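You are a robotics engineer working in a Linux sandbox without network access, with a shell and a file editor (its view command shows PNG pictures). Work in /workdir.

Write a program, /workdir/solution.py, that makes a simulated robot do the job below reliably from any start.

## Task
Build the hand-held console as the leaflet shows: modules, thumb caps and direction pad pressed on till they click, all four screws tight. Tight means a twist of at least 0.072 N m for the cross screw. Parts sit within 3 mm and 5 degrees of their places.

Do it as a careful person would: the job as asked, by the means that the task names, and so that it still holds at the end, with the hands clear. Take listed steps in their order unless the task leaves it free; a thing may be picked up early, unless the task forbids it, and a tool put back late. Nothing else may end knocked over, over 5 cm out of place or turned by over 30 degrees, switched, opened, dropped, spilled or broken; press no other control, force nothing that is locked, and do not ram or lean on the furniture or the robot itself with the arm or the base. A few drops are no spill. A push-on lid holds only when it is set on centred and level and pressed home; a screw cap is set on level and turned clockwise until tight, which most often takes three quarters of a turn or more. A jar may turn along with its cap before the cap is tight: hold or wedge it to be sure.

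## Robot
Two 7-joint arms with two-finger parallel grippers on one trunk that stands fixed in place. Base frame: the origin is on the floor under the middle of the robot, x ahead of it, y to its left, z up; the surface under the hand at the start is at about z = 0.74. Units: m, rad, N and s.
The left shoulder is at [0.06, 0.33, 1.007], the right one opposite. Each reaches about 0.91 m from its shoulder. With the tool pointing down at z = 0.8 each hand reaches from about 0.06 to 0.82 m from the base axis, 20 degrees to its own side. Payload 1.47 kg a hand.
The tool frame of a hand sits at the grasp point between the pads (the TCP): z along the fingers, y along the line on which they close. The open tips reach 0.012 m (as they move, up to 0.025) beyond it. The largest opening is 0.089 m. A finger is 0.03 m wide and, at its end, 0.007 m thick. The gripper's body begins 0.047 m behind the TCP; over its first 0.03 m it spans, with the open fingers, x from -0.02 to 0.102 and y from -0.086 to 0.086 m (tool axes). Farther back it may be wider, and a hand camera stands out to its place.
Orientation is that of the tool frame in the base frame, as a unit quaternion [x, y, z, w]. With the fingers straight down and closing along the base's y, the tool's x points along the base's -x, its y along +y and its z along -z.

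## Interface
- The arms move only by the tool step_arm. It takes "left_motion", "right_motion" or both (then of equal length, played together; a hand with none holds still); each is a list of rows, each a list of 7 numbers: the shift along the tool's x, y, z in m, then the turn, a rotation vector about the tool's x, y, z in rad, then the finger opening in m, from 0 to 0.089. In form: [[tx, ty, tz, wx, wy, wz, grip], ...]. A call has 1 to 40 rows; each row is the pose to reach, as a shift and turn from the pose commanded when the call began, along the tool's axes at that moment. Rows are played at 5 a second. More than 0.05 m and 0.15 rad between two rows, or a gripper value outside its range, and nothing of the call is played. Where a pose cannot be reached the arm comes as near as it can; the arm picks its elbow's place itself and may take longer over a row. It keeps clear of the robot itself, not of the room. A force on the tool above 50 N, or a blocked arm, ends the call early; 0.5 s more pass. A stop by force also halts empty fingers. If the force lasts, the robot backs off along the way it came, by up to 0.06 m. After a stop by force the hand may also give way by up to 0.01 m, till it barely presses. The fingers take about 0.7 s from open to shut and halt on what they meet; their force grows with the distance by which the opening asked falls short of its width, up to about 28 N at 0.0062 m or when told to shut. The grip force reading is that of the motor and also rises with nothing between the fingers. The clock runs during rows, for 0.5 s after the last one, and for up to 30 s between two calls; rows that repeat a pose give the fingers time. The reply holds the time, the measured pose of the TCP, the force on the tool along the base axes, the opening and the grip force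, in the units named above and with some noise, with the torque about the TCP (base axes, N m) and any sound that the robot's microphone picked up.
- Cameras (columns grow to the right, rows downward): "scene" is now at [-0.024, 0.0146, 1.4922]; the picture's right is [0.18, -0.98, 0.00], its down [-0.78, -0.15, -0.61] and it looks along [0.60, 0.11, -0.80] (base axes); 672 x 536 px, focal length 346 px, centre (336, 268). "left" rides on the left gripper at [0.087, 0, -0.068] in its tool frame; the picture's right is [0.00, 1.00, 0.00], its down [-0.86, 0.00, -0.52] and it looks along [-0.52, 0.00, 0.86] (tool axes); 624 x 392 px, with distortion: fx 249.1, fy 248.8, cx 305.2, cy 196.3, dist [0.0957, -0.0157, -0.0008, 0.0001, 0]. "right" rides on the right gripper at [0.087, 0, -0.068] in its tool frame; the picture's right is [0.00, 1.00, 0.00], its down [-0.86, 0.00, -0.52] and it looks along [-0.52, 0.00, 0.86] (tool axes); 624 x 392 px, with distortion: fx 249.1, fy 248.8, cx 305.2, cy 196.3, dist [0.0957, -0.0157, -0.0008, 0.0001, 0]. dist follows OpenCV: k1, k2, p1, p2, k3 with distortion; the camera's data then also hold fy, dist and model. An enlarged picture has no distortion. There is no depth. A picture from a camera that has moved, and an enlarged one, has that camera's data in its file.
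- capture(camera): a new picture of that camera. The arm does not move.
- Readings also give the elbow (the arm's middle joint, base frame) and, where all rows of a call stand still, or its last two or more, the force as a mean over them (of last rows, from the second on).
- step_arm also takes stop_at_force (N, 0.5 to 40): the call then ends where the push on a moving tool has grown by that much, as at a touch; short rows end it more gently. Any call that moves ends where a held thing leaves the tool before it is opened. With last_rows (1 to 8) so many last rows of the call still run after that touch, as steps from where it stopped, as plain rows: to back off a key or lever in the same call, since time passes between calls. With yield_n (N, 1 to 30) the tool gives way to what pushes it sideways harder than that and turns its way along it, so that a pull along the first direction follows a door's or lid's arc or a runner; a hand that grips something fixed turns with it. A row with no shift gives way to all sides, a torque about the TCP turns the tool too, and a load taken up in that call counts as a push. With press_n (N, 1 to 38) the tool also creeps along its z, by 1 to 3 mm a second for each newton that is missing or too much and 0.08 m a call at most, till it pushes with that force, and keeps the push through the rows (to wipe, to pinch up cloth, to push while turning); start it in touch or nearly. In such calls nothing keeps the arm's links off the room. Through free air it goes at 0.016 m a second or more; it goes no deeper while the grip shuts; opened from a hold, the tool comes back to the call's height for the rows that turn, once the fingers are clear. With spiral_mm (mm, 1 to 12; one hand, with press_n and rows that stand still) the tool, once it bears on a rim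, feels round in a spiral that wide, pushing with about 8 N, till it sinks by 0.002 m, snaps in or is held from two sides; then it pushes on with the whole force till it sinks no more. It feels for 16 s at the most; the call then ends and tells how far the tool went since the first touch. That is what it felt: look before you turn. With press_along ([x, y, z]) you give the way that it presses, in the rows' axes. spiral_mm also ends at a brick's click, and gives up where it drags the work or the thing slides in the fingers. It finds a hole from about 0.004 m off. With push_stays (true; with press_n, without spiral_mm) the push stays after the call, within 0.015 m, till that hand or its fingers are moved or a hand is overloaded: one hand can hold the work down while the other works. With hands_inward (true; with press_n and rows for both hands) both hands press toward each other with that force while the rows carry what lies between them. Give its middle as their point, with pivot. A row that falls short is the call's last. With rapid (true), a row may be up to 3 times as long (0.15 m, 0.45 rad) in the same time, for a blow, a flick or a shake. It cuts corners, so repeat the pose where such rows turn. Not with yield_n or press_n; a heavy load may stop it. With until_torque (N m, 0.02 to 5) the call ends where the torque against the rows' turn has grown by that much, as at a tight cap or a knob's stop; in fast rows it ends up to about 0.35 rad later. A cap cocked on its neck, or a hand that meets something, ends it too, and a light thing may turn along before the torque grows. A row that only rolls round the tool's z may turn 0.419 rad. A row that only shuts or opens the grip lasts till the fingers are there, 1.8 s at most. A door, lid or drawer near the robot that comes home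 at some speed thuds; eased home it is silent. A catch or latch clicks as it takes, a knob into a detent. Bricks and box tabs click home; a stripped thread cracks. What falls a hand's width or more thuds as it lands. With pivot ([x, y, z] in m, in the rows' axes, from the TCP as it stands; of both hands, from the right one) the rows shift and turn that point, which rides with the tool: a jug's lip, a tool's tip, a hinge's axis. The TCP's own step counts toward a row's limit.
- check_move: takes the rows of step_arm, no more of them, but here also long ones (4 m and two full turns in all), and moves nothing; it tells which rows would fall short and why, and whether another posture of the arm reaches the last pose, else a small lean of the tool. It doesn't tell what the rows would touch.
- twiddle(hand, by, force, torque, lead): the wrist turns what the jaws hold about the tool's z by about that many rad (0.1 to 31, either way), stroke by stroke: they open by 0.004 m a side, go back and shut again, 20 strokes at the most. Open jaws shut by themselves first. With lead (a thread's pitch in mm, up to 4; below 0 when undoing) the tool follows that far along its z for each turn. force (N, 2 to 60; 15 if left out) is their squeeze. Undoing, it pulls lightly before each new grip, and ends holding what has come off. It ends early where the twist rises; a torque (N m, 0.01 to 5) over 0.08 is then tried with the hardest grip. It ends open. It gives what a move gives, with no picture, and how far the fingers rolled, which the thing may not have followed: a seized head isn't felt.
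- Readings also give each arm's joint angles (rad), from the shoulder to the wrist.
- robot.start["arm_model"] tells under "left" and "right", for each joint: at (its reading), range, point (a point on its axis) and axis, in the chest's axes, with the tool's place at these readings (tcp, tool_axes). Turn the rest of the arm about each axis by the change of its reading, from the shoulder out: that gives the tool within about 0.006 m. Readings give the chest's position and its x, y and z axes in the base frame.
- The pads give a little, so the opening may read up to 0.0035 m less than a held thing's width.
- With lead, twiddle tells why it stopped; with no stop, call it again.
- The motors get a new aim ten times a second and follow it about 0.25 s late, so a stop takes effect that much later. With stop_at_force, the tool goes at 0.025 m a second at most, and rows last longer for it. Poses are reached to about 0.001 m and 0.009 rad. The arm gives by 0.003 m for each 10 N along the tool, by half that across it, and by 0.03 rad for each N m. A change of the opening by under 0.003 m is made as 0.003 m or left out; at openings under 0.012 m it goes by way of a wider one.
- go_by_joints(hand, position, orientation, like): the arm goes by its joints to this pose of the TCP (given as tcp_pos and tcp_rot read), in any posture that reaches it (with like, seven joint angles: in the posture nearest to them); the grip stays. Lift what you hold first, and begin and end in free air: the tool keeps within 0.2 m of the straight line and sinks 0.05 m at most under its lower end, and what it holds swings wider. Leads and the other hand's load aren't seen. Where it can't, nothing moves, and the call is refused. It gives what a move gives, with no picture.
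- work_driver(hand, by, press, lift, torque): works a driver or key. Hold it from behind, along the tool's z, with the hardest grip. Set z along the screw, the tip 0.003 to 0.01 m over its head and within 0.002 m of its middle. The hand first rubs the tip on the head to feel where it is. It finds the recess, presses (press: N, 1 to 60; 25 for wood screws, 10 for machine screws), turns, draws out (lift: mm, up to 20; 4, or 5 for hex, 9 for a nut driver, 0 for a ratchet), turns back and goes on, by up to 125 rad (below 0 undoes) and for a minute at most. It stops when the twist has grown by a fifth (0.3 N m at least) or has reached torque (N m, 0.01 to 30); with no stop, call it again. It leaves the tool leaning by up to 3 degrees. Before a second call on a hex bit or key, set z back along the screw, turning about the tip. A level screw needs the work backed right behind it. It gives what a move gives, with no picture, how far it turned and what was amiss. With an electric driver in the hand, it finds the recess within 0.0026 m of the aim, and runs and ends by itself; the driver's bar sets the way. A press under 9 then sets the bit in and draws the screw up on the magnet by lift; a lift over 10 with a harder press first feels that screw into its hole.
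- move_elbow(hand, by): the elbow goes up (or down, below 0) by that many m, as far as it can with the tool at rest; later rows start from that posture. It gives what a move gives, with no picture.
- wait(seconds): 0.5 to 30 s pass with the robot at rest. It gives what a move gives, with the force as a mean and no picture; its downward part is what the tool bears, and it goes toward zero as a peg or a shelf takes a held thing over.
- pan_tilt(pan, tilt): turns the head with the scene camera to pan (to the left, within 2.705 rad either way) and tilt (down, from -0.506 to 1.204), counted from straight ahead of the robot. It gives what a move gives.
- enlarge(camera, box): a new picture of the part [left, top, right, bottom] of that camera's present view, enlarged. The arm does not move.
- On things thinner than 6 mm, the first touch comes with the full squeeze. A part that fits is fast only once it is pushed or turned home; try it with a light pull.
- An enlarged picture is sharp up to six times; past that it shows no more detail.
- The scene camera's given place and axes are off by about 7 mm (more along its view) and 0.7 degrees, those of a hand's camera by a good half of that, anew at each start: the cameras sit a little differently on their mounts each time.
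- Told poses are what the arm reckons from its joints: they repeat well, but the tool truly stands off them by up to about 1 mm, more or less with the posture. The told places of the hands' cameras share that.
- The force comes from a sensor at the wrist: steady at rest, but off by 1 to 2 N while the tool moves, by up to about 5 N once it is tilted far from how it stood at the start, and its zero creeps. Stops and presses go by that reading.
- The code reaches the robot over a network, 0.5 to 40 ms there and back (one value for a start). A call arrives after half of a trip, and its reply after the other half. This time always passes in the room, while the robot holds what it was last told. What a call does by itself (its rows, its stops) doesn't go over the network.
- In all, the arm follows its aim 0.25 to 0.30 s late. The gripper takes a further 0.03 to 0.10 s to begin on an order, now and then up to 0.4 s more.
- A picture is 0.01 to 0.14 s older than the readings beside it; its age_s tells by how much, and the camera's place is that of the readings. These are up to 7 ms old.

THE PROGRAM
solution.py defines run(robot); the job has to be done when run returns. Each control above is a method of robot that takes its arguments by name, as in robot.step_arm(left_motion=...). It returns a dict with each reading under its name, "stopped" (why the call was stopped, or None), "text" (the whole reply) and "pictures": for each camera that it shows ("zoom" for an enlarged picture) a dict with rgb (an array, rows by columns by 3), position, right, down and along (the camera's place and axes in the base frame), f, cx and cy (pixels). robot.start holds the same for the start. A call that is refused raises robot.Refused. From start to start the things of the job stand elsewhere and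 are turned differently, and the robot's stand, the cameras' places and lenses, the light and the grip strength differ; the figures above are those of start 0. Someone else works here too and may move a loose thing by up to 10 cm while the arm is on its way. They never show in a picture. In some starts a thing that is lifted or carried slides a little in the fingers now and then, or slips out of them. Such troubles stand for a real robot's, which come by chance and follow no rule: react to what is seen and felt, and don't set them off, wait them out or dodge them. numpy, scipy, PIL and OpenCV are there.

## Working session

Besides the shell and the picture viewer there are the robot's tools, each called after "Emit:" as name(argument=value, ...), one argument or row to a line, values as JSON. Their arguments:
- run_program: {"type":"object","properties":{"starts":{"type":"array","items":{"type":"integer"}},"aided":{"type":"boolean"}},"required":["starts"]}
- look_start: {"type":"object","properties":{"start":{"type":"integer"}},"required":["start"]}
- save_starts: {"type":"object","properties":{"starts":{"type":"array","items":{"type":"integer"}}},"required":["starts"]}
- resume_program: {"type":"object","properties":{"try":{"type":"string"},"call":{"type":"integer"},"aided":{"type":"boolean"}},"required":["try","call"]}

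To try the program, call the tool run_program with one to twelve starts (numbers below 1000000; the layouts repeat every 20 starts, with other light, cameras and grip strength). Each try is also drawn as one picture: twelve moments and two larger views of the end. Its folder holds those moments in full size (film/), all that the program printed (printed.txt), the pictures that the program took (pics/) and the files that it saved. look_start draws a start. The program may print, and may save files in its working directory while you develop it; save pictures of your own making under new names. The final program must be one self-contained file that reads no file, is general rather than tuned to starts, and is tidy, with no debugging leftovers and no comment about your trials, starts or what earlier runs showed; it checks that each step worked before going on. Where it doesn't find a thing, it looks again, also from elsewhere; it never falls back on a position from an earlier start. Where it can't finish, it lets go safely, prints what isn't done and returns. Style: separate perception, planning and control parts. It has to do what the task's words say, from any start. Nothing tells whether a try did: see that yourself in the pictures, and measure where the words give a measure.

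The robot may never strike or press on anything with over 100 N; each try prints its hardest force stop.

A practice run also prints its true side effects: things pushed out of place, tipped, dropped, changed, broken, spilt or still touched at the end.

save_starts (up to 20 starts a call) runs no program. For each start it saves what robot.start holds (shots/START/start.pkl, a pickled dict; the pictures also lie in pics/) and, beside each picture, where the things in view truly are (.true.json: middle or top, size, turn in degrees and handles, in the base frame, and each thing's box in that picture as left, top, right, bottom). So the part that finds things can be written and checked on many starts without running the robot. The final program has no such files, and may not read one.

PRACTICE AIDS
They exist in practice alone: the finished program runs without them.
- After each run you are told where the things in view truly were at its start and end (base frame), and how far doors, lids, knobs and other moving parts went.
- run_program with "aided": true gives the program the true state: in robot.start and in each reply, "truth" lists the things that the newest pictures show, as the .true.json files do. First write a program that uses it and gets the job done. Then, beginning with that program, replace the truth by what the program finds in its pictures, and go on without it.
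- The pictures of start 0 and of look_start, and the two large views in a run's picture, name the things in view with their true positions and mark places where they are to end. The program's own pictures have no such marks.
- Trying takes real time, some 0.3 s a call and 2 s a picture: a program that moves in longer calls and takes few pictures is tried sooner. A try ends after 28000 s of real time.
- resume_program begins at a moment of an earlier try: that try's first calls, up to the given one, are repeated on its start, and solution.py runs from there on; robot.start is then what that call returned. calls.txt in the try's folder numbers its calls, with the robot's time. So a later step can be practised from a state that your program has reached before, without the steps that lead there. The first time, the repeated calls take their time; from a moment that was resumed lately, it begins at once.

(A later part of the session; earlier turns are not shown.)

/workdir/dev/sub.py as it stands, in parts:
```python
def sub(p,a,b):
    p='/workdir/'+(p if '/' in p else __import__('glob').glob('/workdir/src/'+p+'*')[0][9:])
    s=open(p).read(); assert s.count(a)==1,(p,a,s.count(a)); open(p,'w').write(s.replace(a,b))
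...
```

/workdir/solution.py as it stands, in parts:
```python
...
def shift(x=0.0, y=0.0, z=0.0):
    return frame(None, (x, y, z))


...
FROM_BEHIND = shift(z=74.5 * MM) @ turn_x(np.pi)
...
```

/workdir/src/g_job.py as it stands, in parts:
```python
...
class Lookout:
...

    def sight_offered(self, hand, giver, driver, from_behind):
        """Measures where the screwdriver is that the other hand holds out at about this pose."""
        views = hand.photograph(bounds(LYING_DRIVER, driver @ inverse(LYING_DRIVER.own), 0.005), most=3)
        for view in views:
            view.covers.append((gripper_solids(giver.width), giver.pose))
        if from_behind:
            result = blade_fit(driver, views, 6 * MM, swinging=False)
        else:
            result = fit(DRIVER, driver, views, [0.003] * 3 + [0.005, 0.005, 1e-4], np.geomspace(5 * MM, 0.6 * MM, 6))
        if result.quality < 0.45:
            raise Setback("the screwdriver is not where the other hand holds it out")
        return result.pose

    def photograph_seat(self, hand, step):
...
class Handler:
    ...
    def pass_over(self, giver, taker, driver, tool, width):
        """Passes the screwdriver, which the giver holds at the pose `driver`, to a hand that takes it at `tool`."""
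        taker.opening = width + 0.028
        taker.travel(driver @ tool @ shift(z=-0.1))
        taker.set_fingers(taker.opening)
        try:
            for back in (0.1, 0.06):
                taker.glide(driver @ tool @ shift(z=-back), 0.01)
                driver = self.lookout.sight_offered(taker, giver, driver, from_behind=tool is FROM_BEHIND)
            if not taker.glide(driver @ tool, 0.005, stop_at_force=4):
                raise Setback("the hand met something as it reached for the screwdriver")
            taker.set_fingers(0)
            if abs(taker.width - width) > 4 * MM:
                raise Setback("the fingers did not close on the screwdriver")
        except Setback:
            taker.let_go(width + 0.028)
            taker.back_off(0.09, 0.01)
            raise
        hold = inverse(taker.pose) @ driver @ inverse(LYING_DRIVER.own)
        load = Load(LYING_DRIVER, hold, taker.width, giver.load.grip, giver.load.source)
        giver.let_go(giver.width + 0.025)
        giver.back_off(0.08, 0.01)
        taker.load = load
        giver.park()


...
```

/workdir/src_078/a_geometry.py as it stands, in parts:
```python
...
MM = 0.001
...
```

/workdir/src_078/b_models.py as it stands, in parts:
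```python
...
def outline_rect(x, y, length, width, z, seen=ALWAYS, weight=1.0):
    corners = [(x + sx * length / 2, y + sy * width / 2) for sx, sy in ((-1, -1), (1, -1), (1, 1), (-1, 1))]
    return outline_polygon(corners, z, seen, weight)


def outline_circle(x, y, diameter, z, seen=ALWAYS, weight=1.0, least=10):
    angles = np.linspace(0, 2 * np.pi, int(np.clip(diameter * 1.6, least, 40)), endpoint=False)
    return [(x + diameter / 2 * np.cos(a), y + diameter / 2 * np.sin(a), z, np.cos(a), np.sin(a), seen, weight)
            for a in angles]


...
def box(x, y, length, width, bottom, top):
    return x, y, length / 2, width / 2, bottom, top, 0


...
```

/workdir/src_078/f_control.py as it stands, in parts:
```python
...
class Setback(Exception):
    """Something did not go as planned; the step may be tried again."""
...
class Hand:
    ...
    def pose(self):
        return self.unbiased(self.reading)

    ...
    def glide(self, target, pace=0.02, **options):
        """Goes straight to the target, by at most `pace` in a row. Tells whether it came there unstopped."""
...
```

View /workdir/pics/m.png

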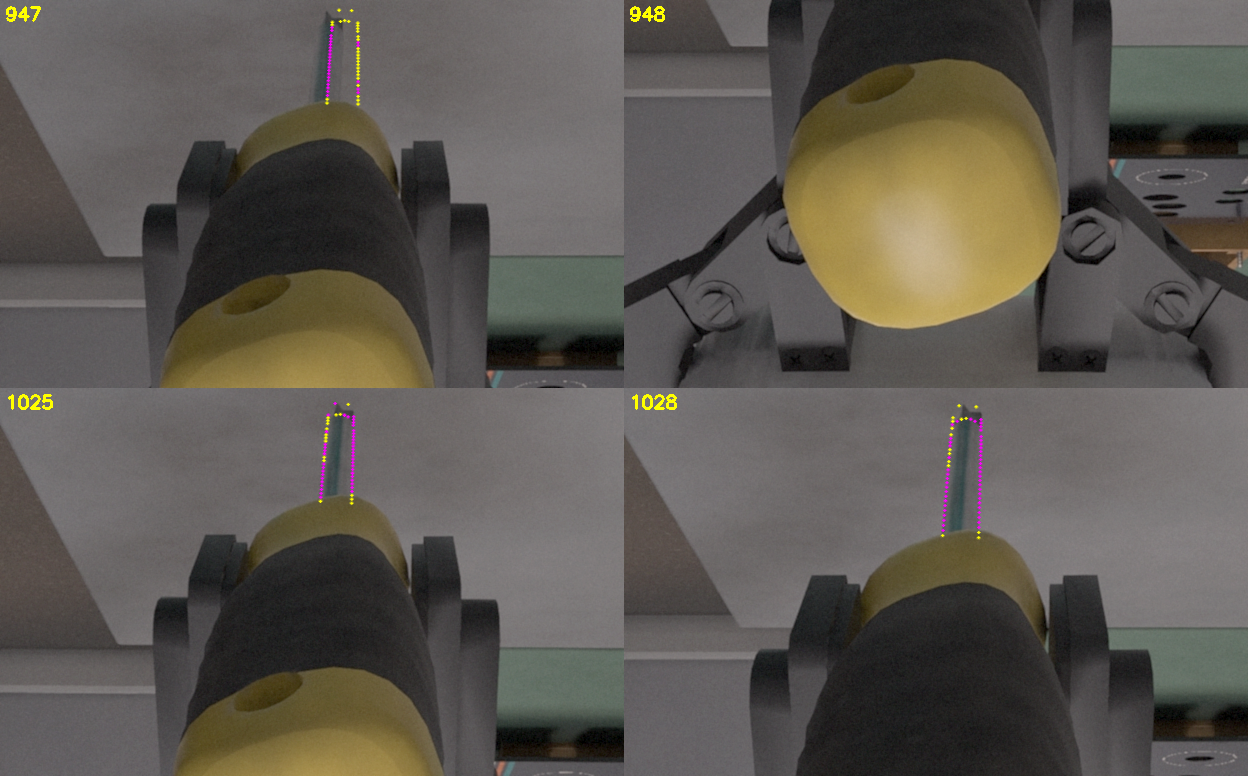

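```bash
cd /workdir; for d in runs/07[1368]_start*; do echo -n "$(basename $d): "; grep "^driven [TF]" $d/log.txt | sed 's/  */ /g; s/\[ /[/' | awk '{printf "%s:%s(%s) ", substr($2,1,1), $3, substr($4,2)}'; echo; done; cat runs/07[1368]_start*/log.txt | grep "^setback" | sort | uniq -c | sort -rn
```

```text
071_start100: T:0.7(-0.18) T:0.1(-1.07) T:0.9(-2.24) T:0.6(-4.14) 
071_start101: T:1.3(-0.93) T:1.1(-4.62) T:0.5(-3.38) T:1.2(-5.37) 
071_start102: T:0.5(-0.92) T:1.4(-1.84) T:1.4(-3.01) T:0.7(-3.63) 
071_start103: T:1.2(-1.48) T:0.9(-2.01) T:1.2(-2.74) T:1.5(-3.11) 
071_start104: T:0.4(3.37) T:0.8(2.19) F:6.9(1.76) F:3.4(1.86) T:2.3(1.9) F:4.0(1.51) T:0.7(0.14) 
071_start105: T:0.4(0.42) T:0.8(-1.81) T:0.2(-5.16) F:-4.1(-6.82) T:0.2(0.16) 
071_start106: T:1.1(0.26) T:1.2(-2.4) T:-0.0(-4.22) T:0.8(-6.07) 
071_start107: F:2.7(0.18) T:1.3(-6.92) T:1.2(-10.05) T:4.0(-11.61) T:0.6(-16.53) T:0.4(-16.42) 
071_start108: T:0.8(-3.06) T:1.5(-6.02) T:0.9(-7.47) F:9.5(-7.92) T:4.4(-9.45) T:3.7(-11.36) T:0.6(-11.6) 
071_start109: T:1.0(0.26) T:0.8(-1.) T:1.0(-3.98) T:0.7(-5.2) 
071_start110: T:0.4(-0.23) T:1.0(-2.26) T:0.4(-3.) T:1.1(-5.) 
071_start111: T:0.8(0.05) T:1.1(-2.61) T:0.2(-3.59) T:0.7(-5.44) 
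073_start112: T:0.7(0.16) T:0.8(-0.85) T:1.0(-2.2) T:1.6(-2.09) 
073_start113: T:0.7(-1.33) T:1.2(-3.48) T:0.9(-5.15) T:0.2(-6.34) 
073_start114: T:1.6(-0.88) T:0.5(-3.94) T:0.8(-5.49) T:-0.0(-7.58) 
073_start115: T:0.1(-1.64) T:0.9(-1.92) T:0.2(-3.7) T:-0.4(-6.43) 
073_start116: T:0.5(-0.18) T:1.1(-2.62) T:0.5(-5.46) T:0.6(-6.3) 
073_start117: T:-0.8(-0.59) T:-4.9(-4.1) T:-1.3(-6.25) T:-1.0(-7.76) 
073_start118: T:0.8(-0.4) T:0.9(-1.85) T:0.3(-4.02) T:0.9(-4.67) 
073_start119: T:1.0(-0.5) F:9.3(-3.25) F:3.8(-1.76) T:0.6(-3.75) T:0.8(-4.18) T:1.5(-5.23) 
073_start120: F:6.1(0.06) F:5.6(-0.45) T:1.1(-1.02) F:7.2(-1.4) F:7.1(-2.12) T:0.9(-2.58) F:9.0(-2.78) T:0.6(-2.7) F:3.5(-4.54) T:0.4(-6.47) 
073_start121: T:0.7(-0.51) T:1.3(-2.6) T:1.1(-4.84) T:0.9(-5.99) 
073_start122: T:1.0(0.6) T:1.0(-0.5) T:1.3(-3.31) T:-0.4(-5.17) 
073_start123: T:1.1(-1.33) T:1.2(-2.14) T:0.9(-4.56) T:0.9(-6.45) 
076_start124: T:1.0(0.7) T:0.3(-1.59) T:0.3(-3.74) T:0.8(-7.84) 
076_start125: T:1.1(0.57) T:1.2(-1.24) T:0.5(-2.97) T:0.9(-4.41) 
076_start126: T:0.6(-0.47) T:0.2(-3.23) T:1.1(-4.05) T:0.9(-3.93) 
076_start127: T:0.7(-0.22) T:0.5(-1.31) F:6.1(-1.66) T:0.5(-1.69) T:1.1(-3.2) 
076_start128: T:0.7(-1.13) T:0.5(-4.61) T:0.3(-6.46) F:-47.4(-7.5) F:-49.4(-11.79) F:-45.2(-7.7) T:-0.1(0.82) 
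076_start129: T:0.7(-1.15) T:-0.2(-2.64) T:1.1(-6.55) T:0.6(-9.01) 
076_start130: T:0.2(-2.15) T:0.2(-6.16) T:0.8(-9.81) T:0.6(-10.82) 
076_start131: T:0.8(-0.68) T:1.2(-3.47) T:0.5(-5.82) T:-0.1(-7.92) 
076_start132: T:0.9(0.85) T:0.4(0.71) F:8.0(1.54) F:0.0(2.04) T:0.8(2.88) T:0.7(1.78) 
076_start133: 
076_start134: T:0.7(-0.76) T:0.2(-3.52) T:1.3(-4.91) T:0.9(-6.83) 
076_start135: T:1.0(-2.74) T:0.9(-3.45) T:0.2(-5.28) T:1.1(-7.81) 
078_start136: T:0.6(-0.51) T:0.7(-3.18) T:0.7(-4.32) T:0.9(-5.76) 
078_start137: T:0.4(-0.73) F:-10.9(-3.83) F:-33.4(-5.3) T:1.4(-6.38) T:1.0(-8.5) T:0.8(-11.46) 
078_start138: T:1.1(-0.67) T:0.8(-3.43) T:-0.2(-4.55) T:0.8(-5.59) 
078_start139: T:4.0(-0.38) F:5.3(-2.92) T:0.6(-4.43) F:2.2(-5.76) T:1.3(-6.71) T:2.5(-6.38) 
078_start140: T:1.3(-1.92) T:1.3(-4.01) T:0.1(-5.5) T:1.3(-6.5) 
078_start141: T:1.0(-2.66) T:1.3(-6.09) T:1.4(-5.58) T:0.8(-6.76) 
078_start142: T:0.7(-1.08) T:0.1(-2.06) T:1.2(-3.28) T:0.8(-4.39) 
078_start143: T:0.8(-0.19) T:1.0(-1.78) T:1.2(-3.05) T:1.2(-4.18) 
078_start144: T:1.5(0.94) T:1.6(-1.24) T:1.0(-1.73) T:1.1(-4.08) 
078_start145: T:0.2(0.75) T:-0.2(-3.3) T:-0.1(-2.44) T:-0.7(-2.2) 
078_start146: T:0.1(-1.67) T:0.7(-3.31) T:1.3(-4.18) F:9.9(-2.69) T:3.3(-2.71) 
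078_start147: T:0.8(-0.65) T:1.7(-0.69) F:4.4(-1.66) T:1.3(-1.45) T:0.8(-2.08) 
     29 setback: the screw is not driven home
     18 setback: the arm does not reach there
     13 setback: the console is no longer where it was
     11 setback: the screen slipped out of the fingers
      6 setback: the fingers did not close on the screw
      5 setback: the screw is no longer where it was
      5 setback: the battery slipped out of the fingers
      4 setback: the screwdriver is not where the other hand holds it out
      3 setback: the speaker is no longer where it was
      3 setback: the screwdriver slipped out of the fingers
      3 setback: the main board slipped out of the fingers
      3 setback: the front shell slipped out of the fingers
      3 setback: the fingers met something beside the amplifier module
      2 setback: the screw slipped out of the fingers
      2 setback: the processor module is no longer where it was
      2 setback: the fingers met something beside the screw
      2 setback: the fingers did not close on the speaker
      2 setback: the direction pad slipped out of the fingers
      2 setback: the direction pad is no longer where it was
      2 setback: the battery does not sit in its place
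      1 setback: the thumb cap is no longer where it was
      1 setback: the thumb cap does not sit in its place
      1 setback: the thumb cap does not go into its place
      1 setback: the speaker slipped out of the fingers
      1 setback: the screw does not sit in the fingers as it should
      1 setback: the screw does not go into its place
      1 setback: the processor module slipped out of the fingers
      1 setback: the front shell is no longer where it was
      1 setback: the fingers did not close on the screwdriver
      1 setback: the amplifier module is no longer where it was
      1 setback: no screw is to be seen
      1 setback: no amplifier module is to be seen
```

```bash
cd /workdir; ls runs/078_start146 | head -20; ls runs/078_start146/film | head -30; du -sh runs; df -h /workdir | tail -1
```

```text
calls.txt
ck_0.pkl
ck_1.pkl
ck_10.pkl
ck_11.pkl
ck_12.pkl
ck_13.pkl
ck_14.pkl
ck_15.pkl
ck_16.pkl
ck_17.pkl
ck_18.pkl
ck_19.pkl
ck_2.pkl
ck_20.pkl
ck_3.pkl
ck_4.pkl
ck_5.pkl
ck_6.pkl
ck_7.pkl
00_0s.png
01_69s.png
02_130s.png
03_260s.png
04_493s.png
05_753s.png
06_896s.png
07_1187s.png
08_1568s.png
09_2035s.png
10_2220s.png
11_2503s.png
31G	runs
/dev/vda        252G   33G   49G  41% /
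```

```bash
cd /workdir; cat dev/sub.py; python3 - <<'E'
exec(open('dev/sub.py').read())
sub('g_','''    def sight_offered(self, hand, giver, driver, from_behind):
        """Measures where the screwdriver is that the other hand holds out at about this pose."""
''','''    def sight_offered(self, hand, giver, driver, from_behind, sure):
        """Measures where the screwdriver is that the other hand holds out at about this pose.

        Unless it has to be `sure`, a poor look is let pass.
        """
''')
sub('g_','''        if result.quality < 0.45:
            raise Setback("the screwdriver is not where the other hand holds it out")
        return result.pose
''','''        if result.quality < 0.45 and sure:
            raise Setback("the screwdriver is not where the other hand holds it out")
        return driver if result.quality < 0.45 else result.pose
''')
sub('g_','''            for back in (0.1, 0.06):
                taker.glide(driver @ tool @ shift(z=-back), 0.01)
                driver = self.lookout.sight_offered(taker, giver, driver, from_behind=tool is FROM_BEHIND)
''','''            for back, sure in ((0.1, False), (0.06, True)):
                taker.glide(driver @ tool @ shift(z=-back), 0.01)
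                driver = self.lookout.sight_offered(taker, giver, driver, tool is FROM_BEHIND, sure)
''')
import re,glob
for f in ('src/f_control.py','src/g_job.py'):
    t=open(f).read()
    t=re.sub(r'^ *print\("(tug|twists|seated|gauge|short by|crown|head at|driven|driven anew)",.*\n','',t,flags=re.M)
    open(f,'w').write(t)
E
grep -n "print(" src/*.py; ./mk; awk 'length>120' solution.py | wc -l; awk '{print length}' solution.py | sort -n | tail -3; awk 'length>120 {print FILENAME":"FNR": "length}' src/*.py | wc -l
```

```text
def sub(p,a,b):
    p='/workdir/'+(p if '/' in p else __import__('glob').glob('/workdir/src/'+p+'*')[0][9:])
    s=open(p).read(); assert s.count(a)==1,(p,a,s.count(a)); open(p,'w').write(s.replace(a,b))
def between(p,a,b,new):
    p='/workdir/'+(p if '/' in p else __import__('glob').glob('/workdir/src/'+p+'*')[0][9:])
    s=open(p).read(); assert s.count(a)==1,(p,a,s.count(a)); i=s.index(a); j=s.index(b,i+1) if b else len(s); open(p,'w').write(s[:i]+new+s[j:])
src/e_planning.py:163:    def footprint(self):
src/e_planning.py:537:            cost += 200 * max(0.0, clutter.share(apply(pose, grip.footprint())) - 0.004)
src/g_job.py:816:                print(f"setback: {trouble}")
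src/g_job.py:829:                print(f"setback: {undone}")
src/g_job.py:851:    print("Not done: " + "; ".join(name for name, _, _ in left_over) if left_over else "The console is built.")
62
133
133
133
62
```

```bash
cd /workdir; awk 'length>120 {print FILENAME":"FNR": "$0}' src/*.py | sed 's#src/##'
```

```text
b_models.py:70:         points += [(x + u, y + v, z) for u, v in rim for z in np.linspace(bottom, top, int((top - bottom) / spacing) + 2)]
b_models.py:194:     outline_circle(0, 0, 27.9, 8.6) + outline_circle(0, 0, 24.8, 8.6, weight=0.5) + outline_circle(0, 0, 27.9, 0.8, LOW),
b_models.py:199:     outline_rect(0, 0, 40, 40, 7.6) + outline_rect(0, -17.6, 10.1, 3.15, 7.7, weight=2) + outline_rect(0, 0, 40, 40, 6, LOW)
b_models.py:207:     outline_rect(0, 0, 24, 34, 7.6) + outline_rect(0, -14.6, 10.1, 3.15, 7.7, weight=2) + outline_rect(0, 0, 24, 34, 6, LOW)
b_models.py:223:     [[(0, 8.75), (7, 8.75)]], 3.5, [box(0, 0, 27, 8.6, 7, 13.6), box(0, 0, 8.6, 27, 7, 13.6), cylinder(0, 0, 17.5, 0, 7)],
b_models.py:244:         self.walls, self.hull, self.middle = (apply(own, points) for points in (turned.walls, turned.hull, turned.middle))
c_vision.py:219:             along, across = (relief.scores(apply(turned, at), ways @ turned[:3, :3].T, counts) for at, ways in zip(points, tangents))
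c_vision.py:220:             scores = np.minimum(across + (along - across) * (amounts[0] / sum(amounts)), 2 * across + 0.1) * places.valid
c_vision.py:264:     """A fitted pose and its covariance. Of the expected edges, the share `quality` and the amount `support` agree with it,
c_vision.py:268:         self.pose, self.covariance, self.quality, self.support, self.weakest = pose, covariance, quality, support, weakest
c_vision.py:321:     """How the head camera truly sits. A landmark is its told frame, a point in its own axes and that point's true place."""
c_vision.py:323:         gaps = [np.cross(unit(seen), apply(inverse(told @ twist(unknown)), place)) / 0.002 for told, seen, place in landmarks]
c_vision.py:324:         return np.concatenate([*(gap / (1 + gap @ gap / 4) ** 0.25 for gap in gaps), unknown / ([0.007] * 3 + [0.01] * 3)])
d_survey.py:105:         places = [entry for base in bases for entry in search(shape, views, low, high, base, step, yaws_for(shape, step))]
d_survey.py:171:         for pose in search_tumbled(shape, looks, places, floor, height, np.pi if small else 0.55) if places.valid.any() else []:
d_survey.py:172:             if len(starts) < 24 and not any(alike(shape, pose, start) for start in starts) and admits(shape, pose, 3 * step):
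d_survey.py:178:     rocks = [shift(*shape.middle) @ turn(angle) @ shift(*-shape.middle) for turn in (turn_x, turn_y) for angle in (-0.2, 0.2)]
d_survey.py:179:     return best_first(rated + ranked(result.pose @ rock for _, result in best_first(rated)[:2 * small] for rock in rocks))
d_survey.py:210:              for entry in search(shape, views, pose[:2, 3] - doubt, pose[:2, 3] + doubt, pose[2, 3] + rise, step, yaws, 2)]
d_survey.py:269:                     np.array([2, 1.2, 0.7, 0.4]) * MM, blockers) for start in starts), key=lambda result: result.quality)
d_survey.py:376:         """Places where something of about the part's size lies on what was bare bench, by an earlier map of the room."""
d_survey.py:416:                 np.array([(x, y, self.height) for x in np.linspace(low[0], high[0], 3) + [-shape.radius, 0, shape.radius]
e_planning.py:22:     ends = [(x, y, 0.0 if abs(x) < 0.014 else -0.002) for x in np.linspace(-0.015, 0.015, 11) for y in (0, 0.0035, 0.007)]
e_planning.py:75:             miss = np.r_[pose[:3, 3] - tool[:3, 3], 0.3 * Rotation.from_matrix(pose[:3, :3] @ tool[:3, :3].T).as_rotvec(),
e_planning.py:133:         if len(low) and (low[:, 2].min() < BENCH + OVER_BARE or self.survey.spare[self.survey.plan.cells(low)].min() < 0.028):
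e_planning.py:181:         part, fingers, body = ((points @ ups).min(axis=0) for points in (apply(hold, shape.hull), finger_points(opening), BODY))
e_planning.py:198:     lines += [unit([*unit(line[:2]), np.sign(line[2]) * max(0.15, abs(line[2]) - 0.3)]) for line in lines if abs(line[2]) > 0.25]
e_planning.py:200:     for line, lean in itertools.product(lines + [-line for line in lines], (-0.52, -0.42, -0.2, 0, 0.3, 0.6, 0.88, 1.0, 1.07)):
e_planning.py:223:             cost = max(4 * skew, 14 * skew - 4) + 50 * np.linalg.norm(first + second) + 300 * max(0.0, 5 * MM - bite) + 5 * abs(edge)
e_planning.py:336:         grips += [Grip(0, 0, tips, turn + skew, 9, 10 - 16 * abs(roll) + 4 * abs(skew), edge, lean, roll, 4.7, 2 * abs(skew),
e_planning.py:346:                 for x in (-22, -45) for yaw in (0, np.pi) for roll in ROLLS for lean in (0, 0.3, -0.3) if not (lean and roll)]
e_planning.py:421:         return np.min([np.full(len(points), 0.01)] + [clearances(points, *blocker) for blocker in self.blockers()], axis=0)
e_planning.py:431:         """Whether a loose part can lie at this pose: not sunk into the bench or the console, and not a fitted look-alike."""
e_planning.py:435:         return (all(np.linalg.norm(spot - middle) > 0.008 for spot in taken) and points[:, 2].min() > BENCH - 3 * MM - play
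e_planning.py:504:         return 1000 * max(0.0, 2 * MM - self.console.clearances(apply(tool, finger_points(opening)) + 1.5 * MM * UP).min())
e_planning.py:535:             cost += self.cramp(tool, grip.opening) + 6 * self.console.hides(shape, pose, (shift(z=0.025) @ tool @ CAMERA)[:3, 3])
e_planning.py:538:         tried = [apart(tool, failed) < 0.015 and abs(tool[:3, 1] @ failed[:3, 1]) > 0.9 for failed in self.failed_grasps]
e_planning.py:552:             here = cheapest(Way(self.pick_cost(hand, found.shape, pose, grip, found.clutter), start=pose) for pose in starts)
e_planning.py:565:         if shape.radius > 0.04 or (self.console.leaves_be(shape, pose) and not self.console.beneath(pose, shape.radius + 0.02)):
e_planning.py:580:         return self.choose(found, [goal for goal in goals if np.isfinite(goal[0])], self.loose_grips(found), self.bench_cost)
e_planning.py:603:         """Where the screwdriver is held for the hand that takes it by the neck and the one that takes it from behind."""
e_planning.py:606:         for x, y, turn, rise, spin in itertools.product((0.4, 0.48), (-0.07, 0, 0.07), (0, 0.4, -0.4), (0.7, 1.0), (0, 0.5, -0.5)):
f_control.py:92:         """Keeps track of where the arm aims. Each move ends a little beside that, by chance, so readings are averaged."""
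f_control.py:140:         if load is not None and (self.width < max(load.width - 3.5 * MM, load.width / 2) or "left the" in (self.stopped or "")):
g_job.py:40:         """The cells of the survey that show the bench within reach, and neither the leaflet nor the robot's shoulders."""
g_job.py:56:         rated = [(rating * 0.4 ** sum(kind is shape and apart(pose, place) < 0.015 for kind, place in self.refuted), pose)
g_job.py:79:         """Looks closely for the part, lying as it was laid out, near a guessed pose. Returns None where it is not there."""
g_job.py:92:         return Found(shape, result.pose, Clutter(wide, shape, result.pose, hand.bench)) if convincing(shape, rating) else None
g_job.py:102:             asides = [shift(x, side * y) for x, y in ((-0.03, 0.055), (0.03, 0.055), (0, 0.03), (side * 0.04, 0), (0, 0))]
g_job.py:107:             layers = [(hand.bench, 2 * MM)] + [(hand.bench + PLATE - 5 * MM, 6 * MM)] * self.console.beneath(shift(*point), doubt)
g_job.py:126:         return self.inspect(shape, place, doubt) if isinstance(shape, Lying) and not self.console.beneath(place, -doubt) else None
g_job.py:159:             guesses = search(shell, self.survey.views, before[:2, 3] - 0.13, before[:2, 3] + 0.13, before[2, 3], 2.5 * MM,
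g_job.py:185:         places = [(place, 0.018) for place in self.survey.newcomers(shape, room)[:5]] + [(place, 0.05) for place in unseen]
g_job.py:305:             result = max(first, settle_fit(guide, first.pose, views, 2.5 * MM, blockers=blockers), key=lambda r: r.quality)
g_job.py:328:         level = miss[2] < step.slack + 1 * MM and np.linalg.norm(miss[3:5]) < (0.2 if body is SCREW else 0.04 if step.snug else 0.07)
g_job.py:332:         """Looks whether a part that was last seen near its seat has ended in it. Returns the hand that looked, and the pose."""
g_job.py:512:         """Touches the front shell with the held screw. That tells how far from the camera it is, which pictures do not."""
g_job.py:532:             return hand.pose[2, 3] - (self.console.pose @ step.seat @ hand.load.grip.tool if step.snug else target)[2, 3]
g_job.py:541:                 hand.feel_down(before + (-0.003 if step.shape is FRONT else 0.0015), *((1.5, 0.4 * MM) if is_screw else ()))
g_job.py:623:             way = planner.choose(found, [(0, self.home if home else levelled(found.pose))], BY_THE_NECK, planner.bench_cost, hands)
g_job.py:725:         if hand is not None and np.isinf(self.planner.tool_cost(hand, self.home @ inverse(hand.load.hold), hand.load.grip)):
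g_job.py:832:                 tasks = [self.driver_back()] * (self.fastener.holder() is not None) + self.fitting([undone.step]) + tasks
```

```bash
cd /workdir; cp -r src src_079pre; cat > dev/wrap.py <<'E'
import io, tokenize, ast, glob, re
def bracket_col(text, row, col):
    stack=[]
    for t in tokenize.generate_tokens(io.StringIO(text).readline):
        if t.start >= (row,col): break
        if t.type==tokenize.OP:
            if t.string in '([{': stack.append(t)
            elif t.string in ')]}': stack.pop()
    if not stack: return None
    t=stack[-1]
    if t.line[t.end[1]:].strip()=='':
        return len(t.line)-len(t.line.lstrip())+4
    return t.end[1]
def brk(f, row, before):
    p=glob.glob(f'/workdir/src/{f}*')[0]; text=open(p).read(); L=text.split('\n'); line=L[row-1]
    assert line.count(before)==1,(f,row,before,line)
    col=line.index(before); ind=bracket_col(text,row,col); assert ind is not None,(f,row)
    L[row-1:row]=[line[:col].rstrip(),' '*ind+line[col:]]
    open(p,'w').write('\n'.join(L))
B={'b':{70:'for z in',194:'+ outline_circle(0, 0, 27.9, 0.8',199:'+ outline_rect(0, 0, 40, 40, 6,',207:'+ outline_rect(0, 0, 24, 34, 6,',223:'[box(0, 0, 27, 8.6',244:'for points in'},
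'c':{219:'for at, ways',323:'for told, seen',324:'unknown / ('},
'd':{105:'for entry in search',178:'for turn in',210:'step, yaws, 2)',416:'for x in np'},
'e':{22:'for x in np',75:'0.3 * Rot',181:'for points in',198:'for line in lines',200:'(-0.52',346:'for lean in',421:'+ [clearances',435:'and points[',538:'for failed in',552:'for pose in starts',580:'self.bench_cost',606:'(0.7, 1.0)'},
'g':{56:'for kind, place',102:'for x, y in',159:'2.5 * MM,',623:'planner.bench_cost',541:'*((1.5',305:'key=lambda'}}
for f,d in B.items():
    for row in sorted(d,reverse=True): brk(f,row,d[row])
E
python3 dev/wrap.py; awk 'length>120 {print FILENAME":"FNR": "$0}' src/*.py | sed 's#src/##' | wc -l; diff -r src_079pre src | grep '^>' | cut -c1-140
```

```text
31
>         points += [(x + u, y + v, z) for u, v in rim
>                    for z in np.linspace(bottom, top, int((top - bottom) / spacing) + 2)]
>     outline_circle(0, 0, 27.9, 8.6) + outline_circle(0, 0, 24.8, 8.6, weight=0.5)
>     + outline_circle(0, 0, 27.9, 0.8, LOW),
>     outline_rect(0, 0, 40, 40, 7.6) + outline_rect(0, -17.6, 10.1, 3.15, 7.7, weight=2)
>     + outline_rect(0, 0, 40, 40, 6, LOW)
>     outline_rect(0, 0, 24, 34, 7.6) + outline_rect(0, -14.6, 10.1, 3.15, 7.7, weight=2)
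>     + outline_rect(0, 0, 24, 34, 6, LOW)
>     [[(0, 8.75), (7, 8.75)]], 3.5,
>     [box(0, 0, 27, 8.6, 7, 13.6), box(0, 0, 8.6, 27, 7, 13.6), cylinder(0, 0, 17.5, 0, 7)],
>         self.walls, self.hull, self.middle = (apply(own, points)
>                                               for points in (turned.walls, turned.hull, turned.middle))
>             along, across = (relief.scores(apply(turned, at), ways @ turned[:3, :3].T, counts)
>                              for at, ways in zip(points, tangents))
>         gaps = [np.cross(unit(seen), apply(inverse(told @ twist(unknown)), place)) / 0.002
>                 for told, seen, place in landmarks]
>         return np.concatenate([*(gap / (1 + gap @ gap / 4) ** 0.25 for gap in gaps),
>                                unknown / ([0.007] * 3 + [0.01] * 3)])
>         places = [entry for base in bases
>                   for entry in search(shape, views, low, high, base, step, yaws_for(shape, step))]
>     rocks = [shift(*shape.middle) @ turn(angle) @ shift(*-shape.middle)
>              for turn in (turn_x, turn_y) for angle in (-0.2, 0.2)]
>              for entry in search(shape, views, pose[:2, 3] - doubt, pose[:2, 3] + doubt, pose[2, 3] + rise,
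>                                  step, yaws, 2)]
>                 np.array([(x, y, self.height)
>                           for x in np.linspace(low[0], high[0], 3) + [-shape.radius, 0, shape.radius]
>     ends = [(x, y, 0.0 if abs(x) < 0.014 else -0.002)
>             for x in np.linspace(-0.015, 0.015, 11) for y in (0, 0.0035, 0.007)]
>             miss = np.r_[pose[:3, 3] - tool[:3, 3],
>                          0.3 * Rotation.from_matrix(pose[:3, :3] @ tool[:3, :3].T).as_rotvec(),
>         part, fingers, body = ((points @ ups).min(axis=0)
>                                for points in (apply(hold, shape.hull), finger_points(opening), BODY))
>     lines += [unit([*unit(line[:2]), np.sign(line[2]) * max(0.15, abs(line[2]) - 0.3)])
>               for line in lines if abs(line[2]) > 0.25]
>     for line, lean in itertools.product(lines + [-line for line in lines],
>                                         (-0.52, -0.42, -0.2, 0, 0.3, 0.6, 0.88, 1.0, 1.07)):
>                 for x in (-22, -45) for yaw in (0, np.pi) for roll in ROLLS
>                 for lean in (0, 0.3, -0.3) if not (lean and roll)]
>         return np.min([np.full(len(points), 0.01)]
>                       + [clearances(points, *blocker) for blocker in self.blockers()], axis=0)
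>         return (all(np.linalg.norm(spot - middle) > 0.008 for spot in taken)
>                 and points[:, 2].min() > BENCH - 3 * MM - play
>         tried = [apart(tool, failed) < 0.015 and abs(tool[:3, 1] @ failed[:3, 1]) > 0.9
>                  for failed in self.failed_grasps]
>             here = cheapest(Way(self.pick_cost(hand, found.shape, pose, grip, found.clutter), start=pose)
>                             for pose in starts)
>         return self.choose(found, [goal for goal in goals if np.isfinite(goal[0])], self.loose_grips(found),
>                            self.bench_cost)
>         for x, y, turn, rise, spin in itertools.product((0.4, 0.48), (-0.07, 0, 0.07), (0, 0.4, -0.4),
>                                                         (0.7, 1.0), (0, 0.5, -0.5)):
>         rated = [(rating * 0.4 ** sum(kind is shape and apart(pose, place) < 0.015
>                                       for kind, place in self.refuted), pose)
>             asides = [shift(x, side * y)
>                       for x, y in ((-0.03, 0.055), (0.03, 0.055), (0, 0.03), (side * 0.04, 0), (0, 0))]
>             guesses = search(shell, self.survey.views, before[:2, 3] - 0.13, before[:2, 3] + 0.13, before[2, 3],
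>                              2.5 * MM,
>             result = max(first, settle_fit(guide, first.pose, views, 2.5 * MM, blockers=blockers),
>                          key=lambda r: r.quality)
>                 hand.feel_down(before + (-0.003 if step.shape is FRONT else 0.0015),
>                                *((1.5, 0.4 * MM) if is_screw else ()))
>             way = planner.choose(found, [(0, self.home if home else levelled(found.pose))], BY_THE_NECK,
>                                  planner.bench_cost, hands)
```

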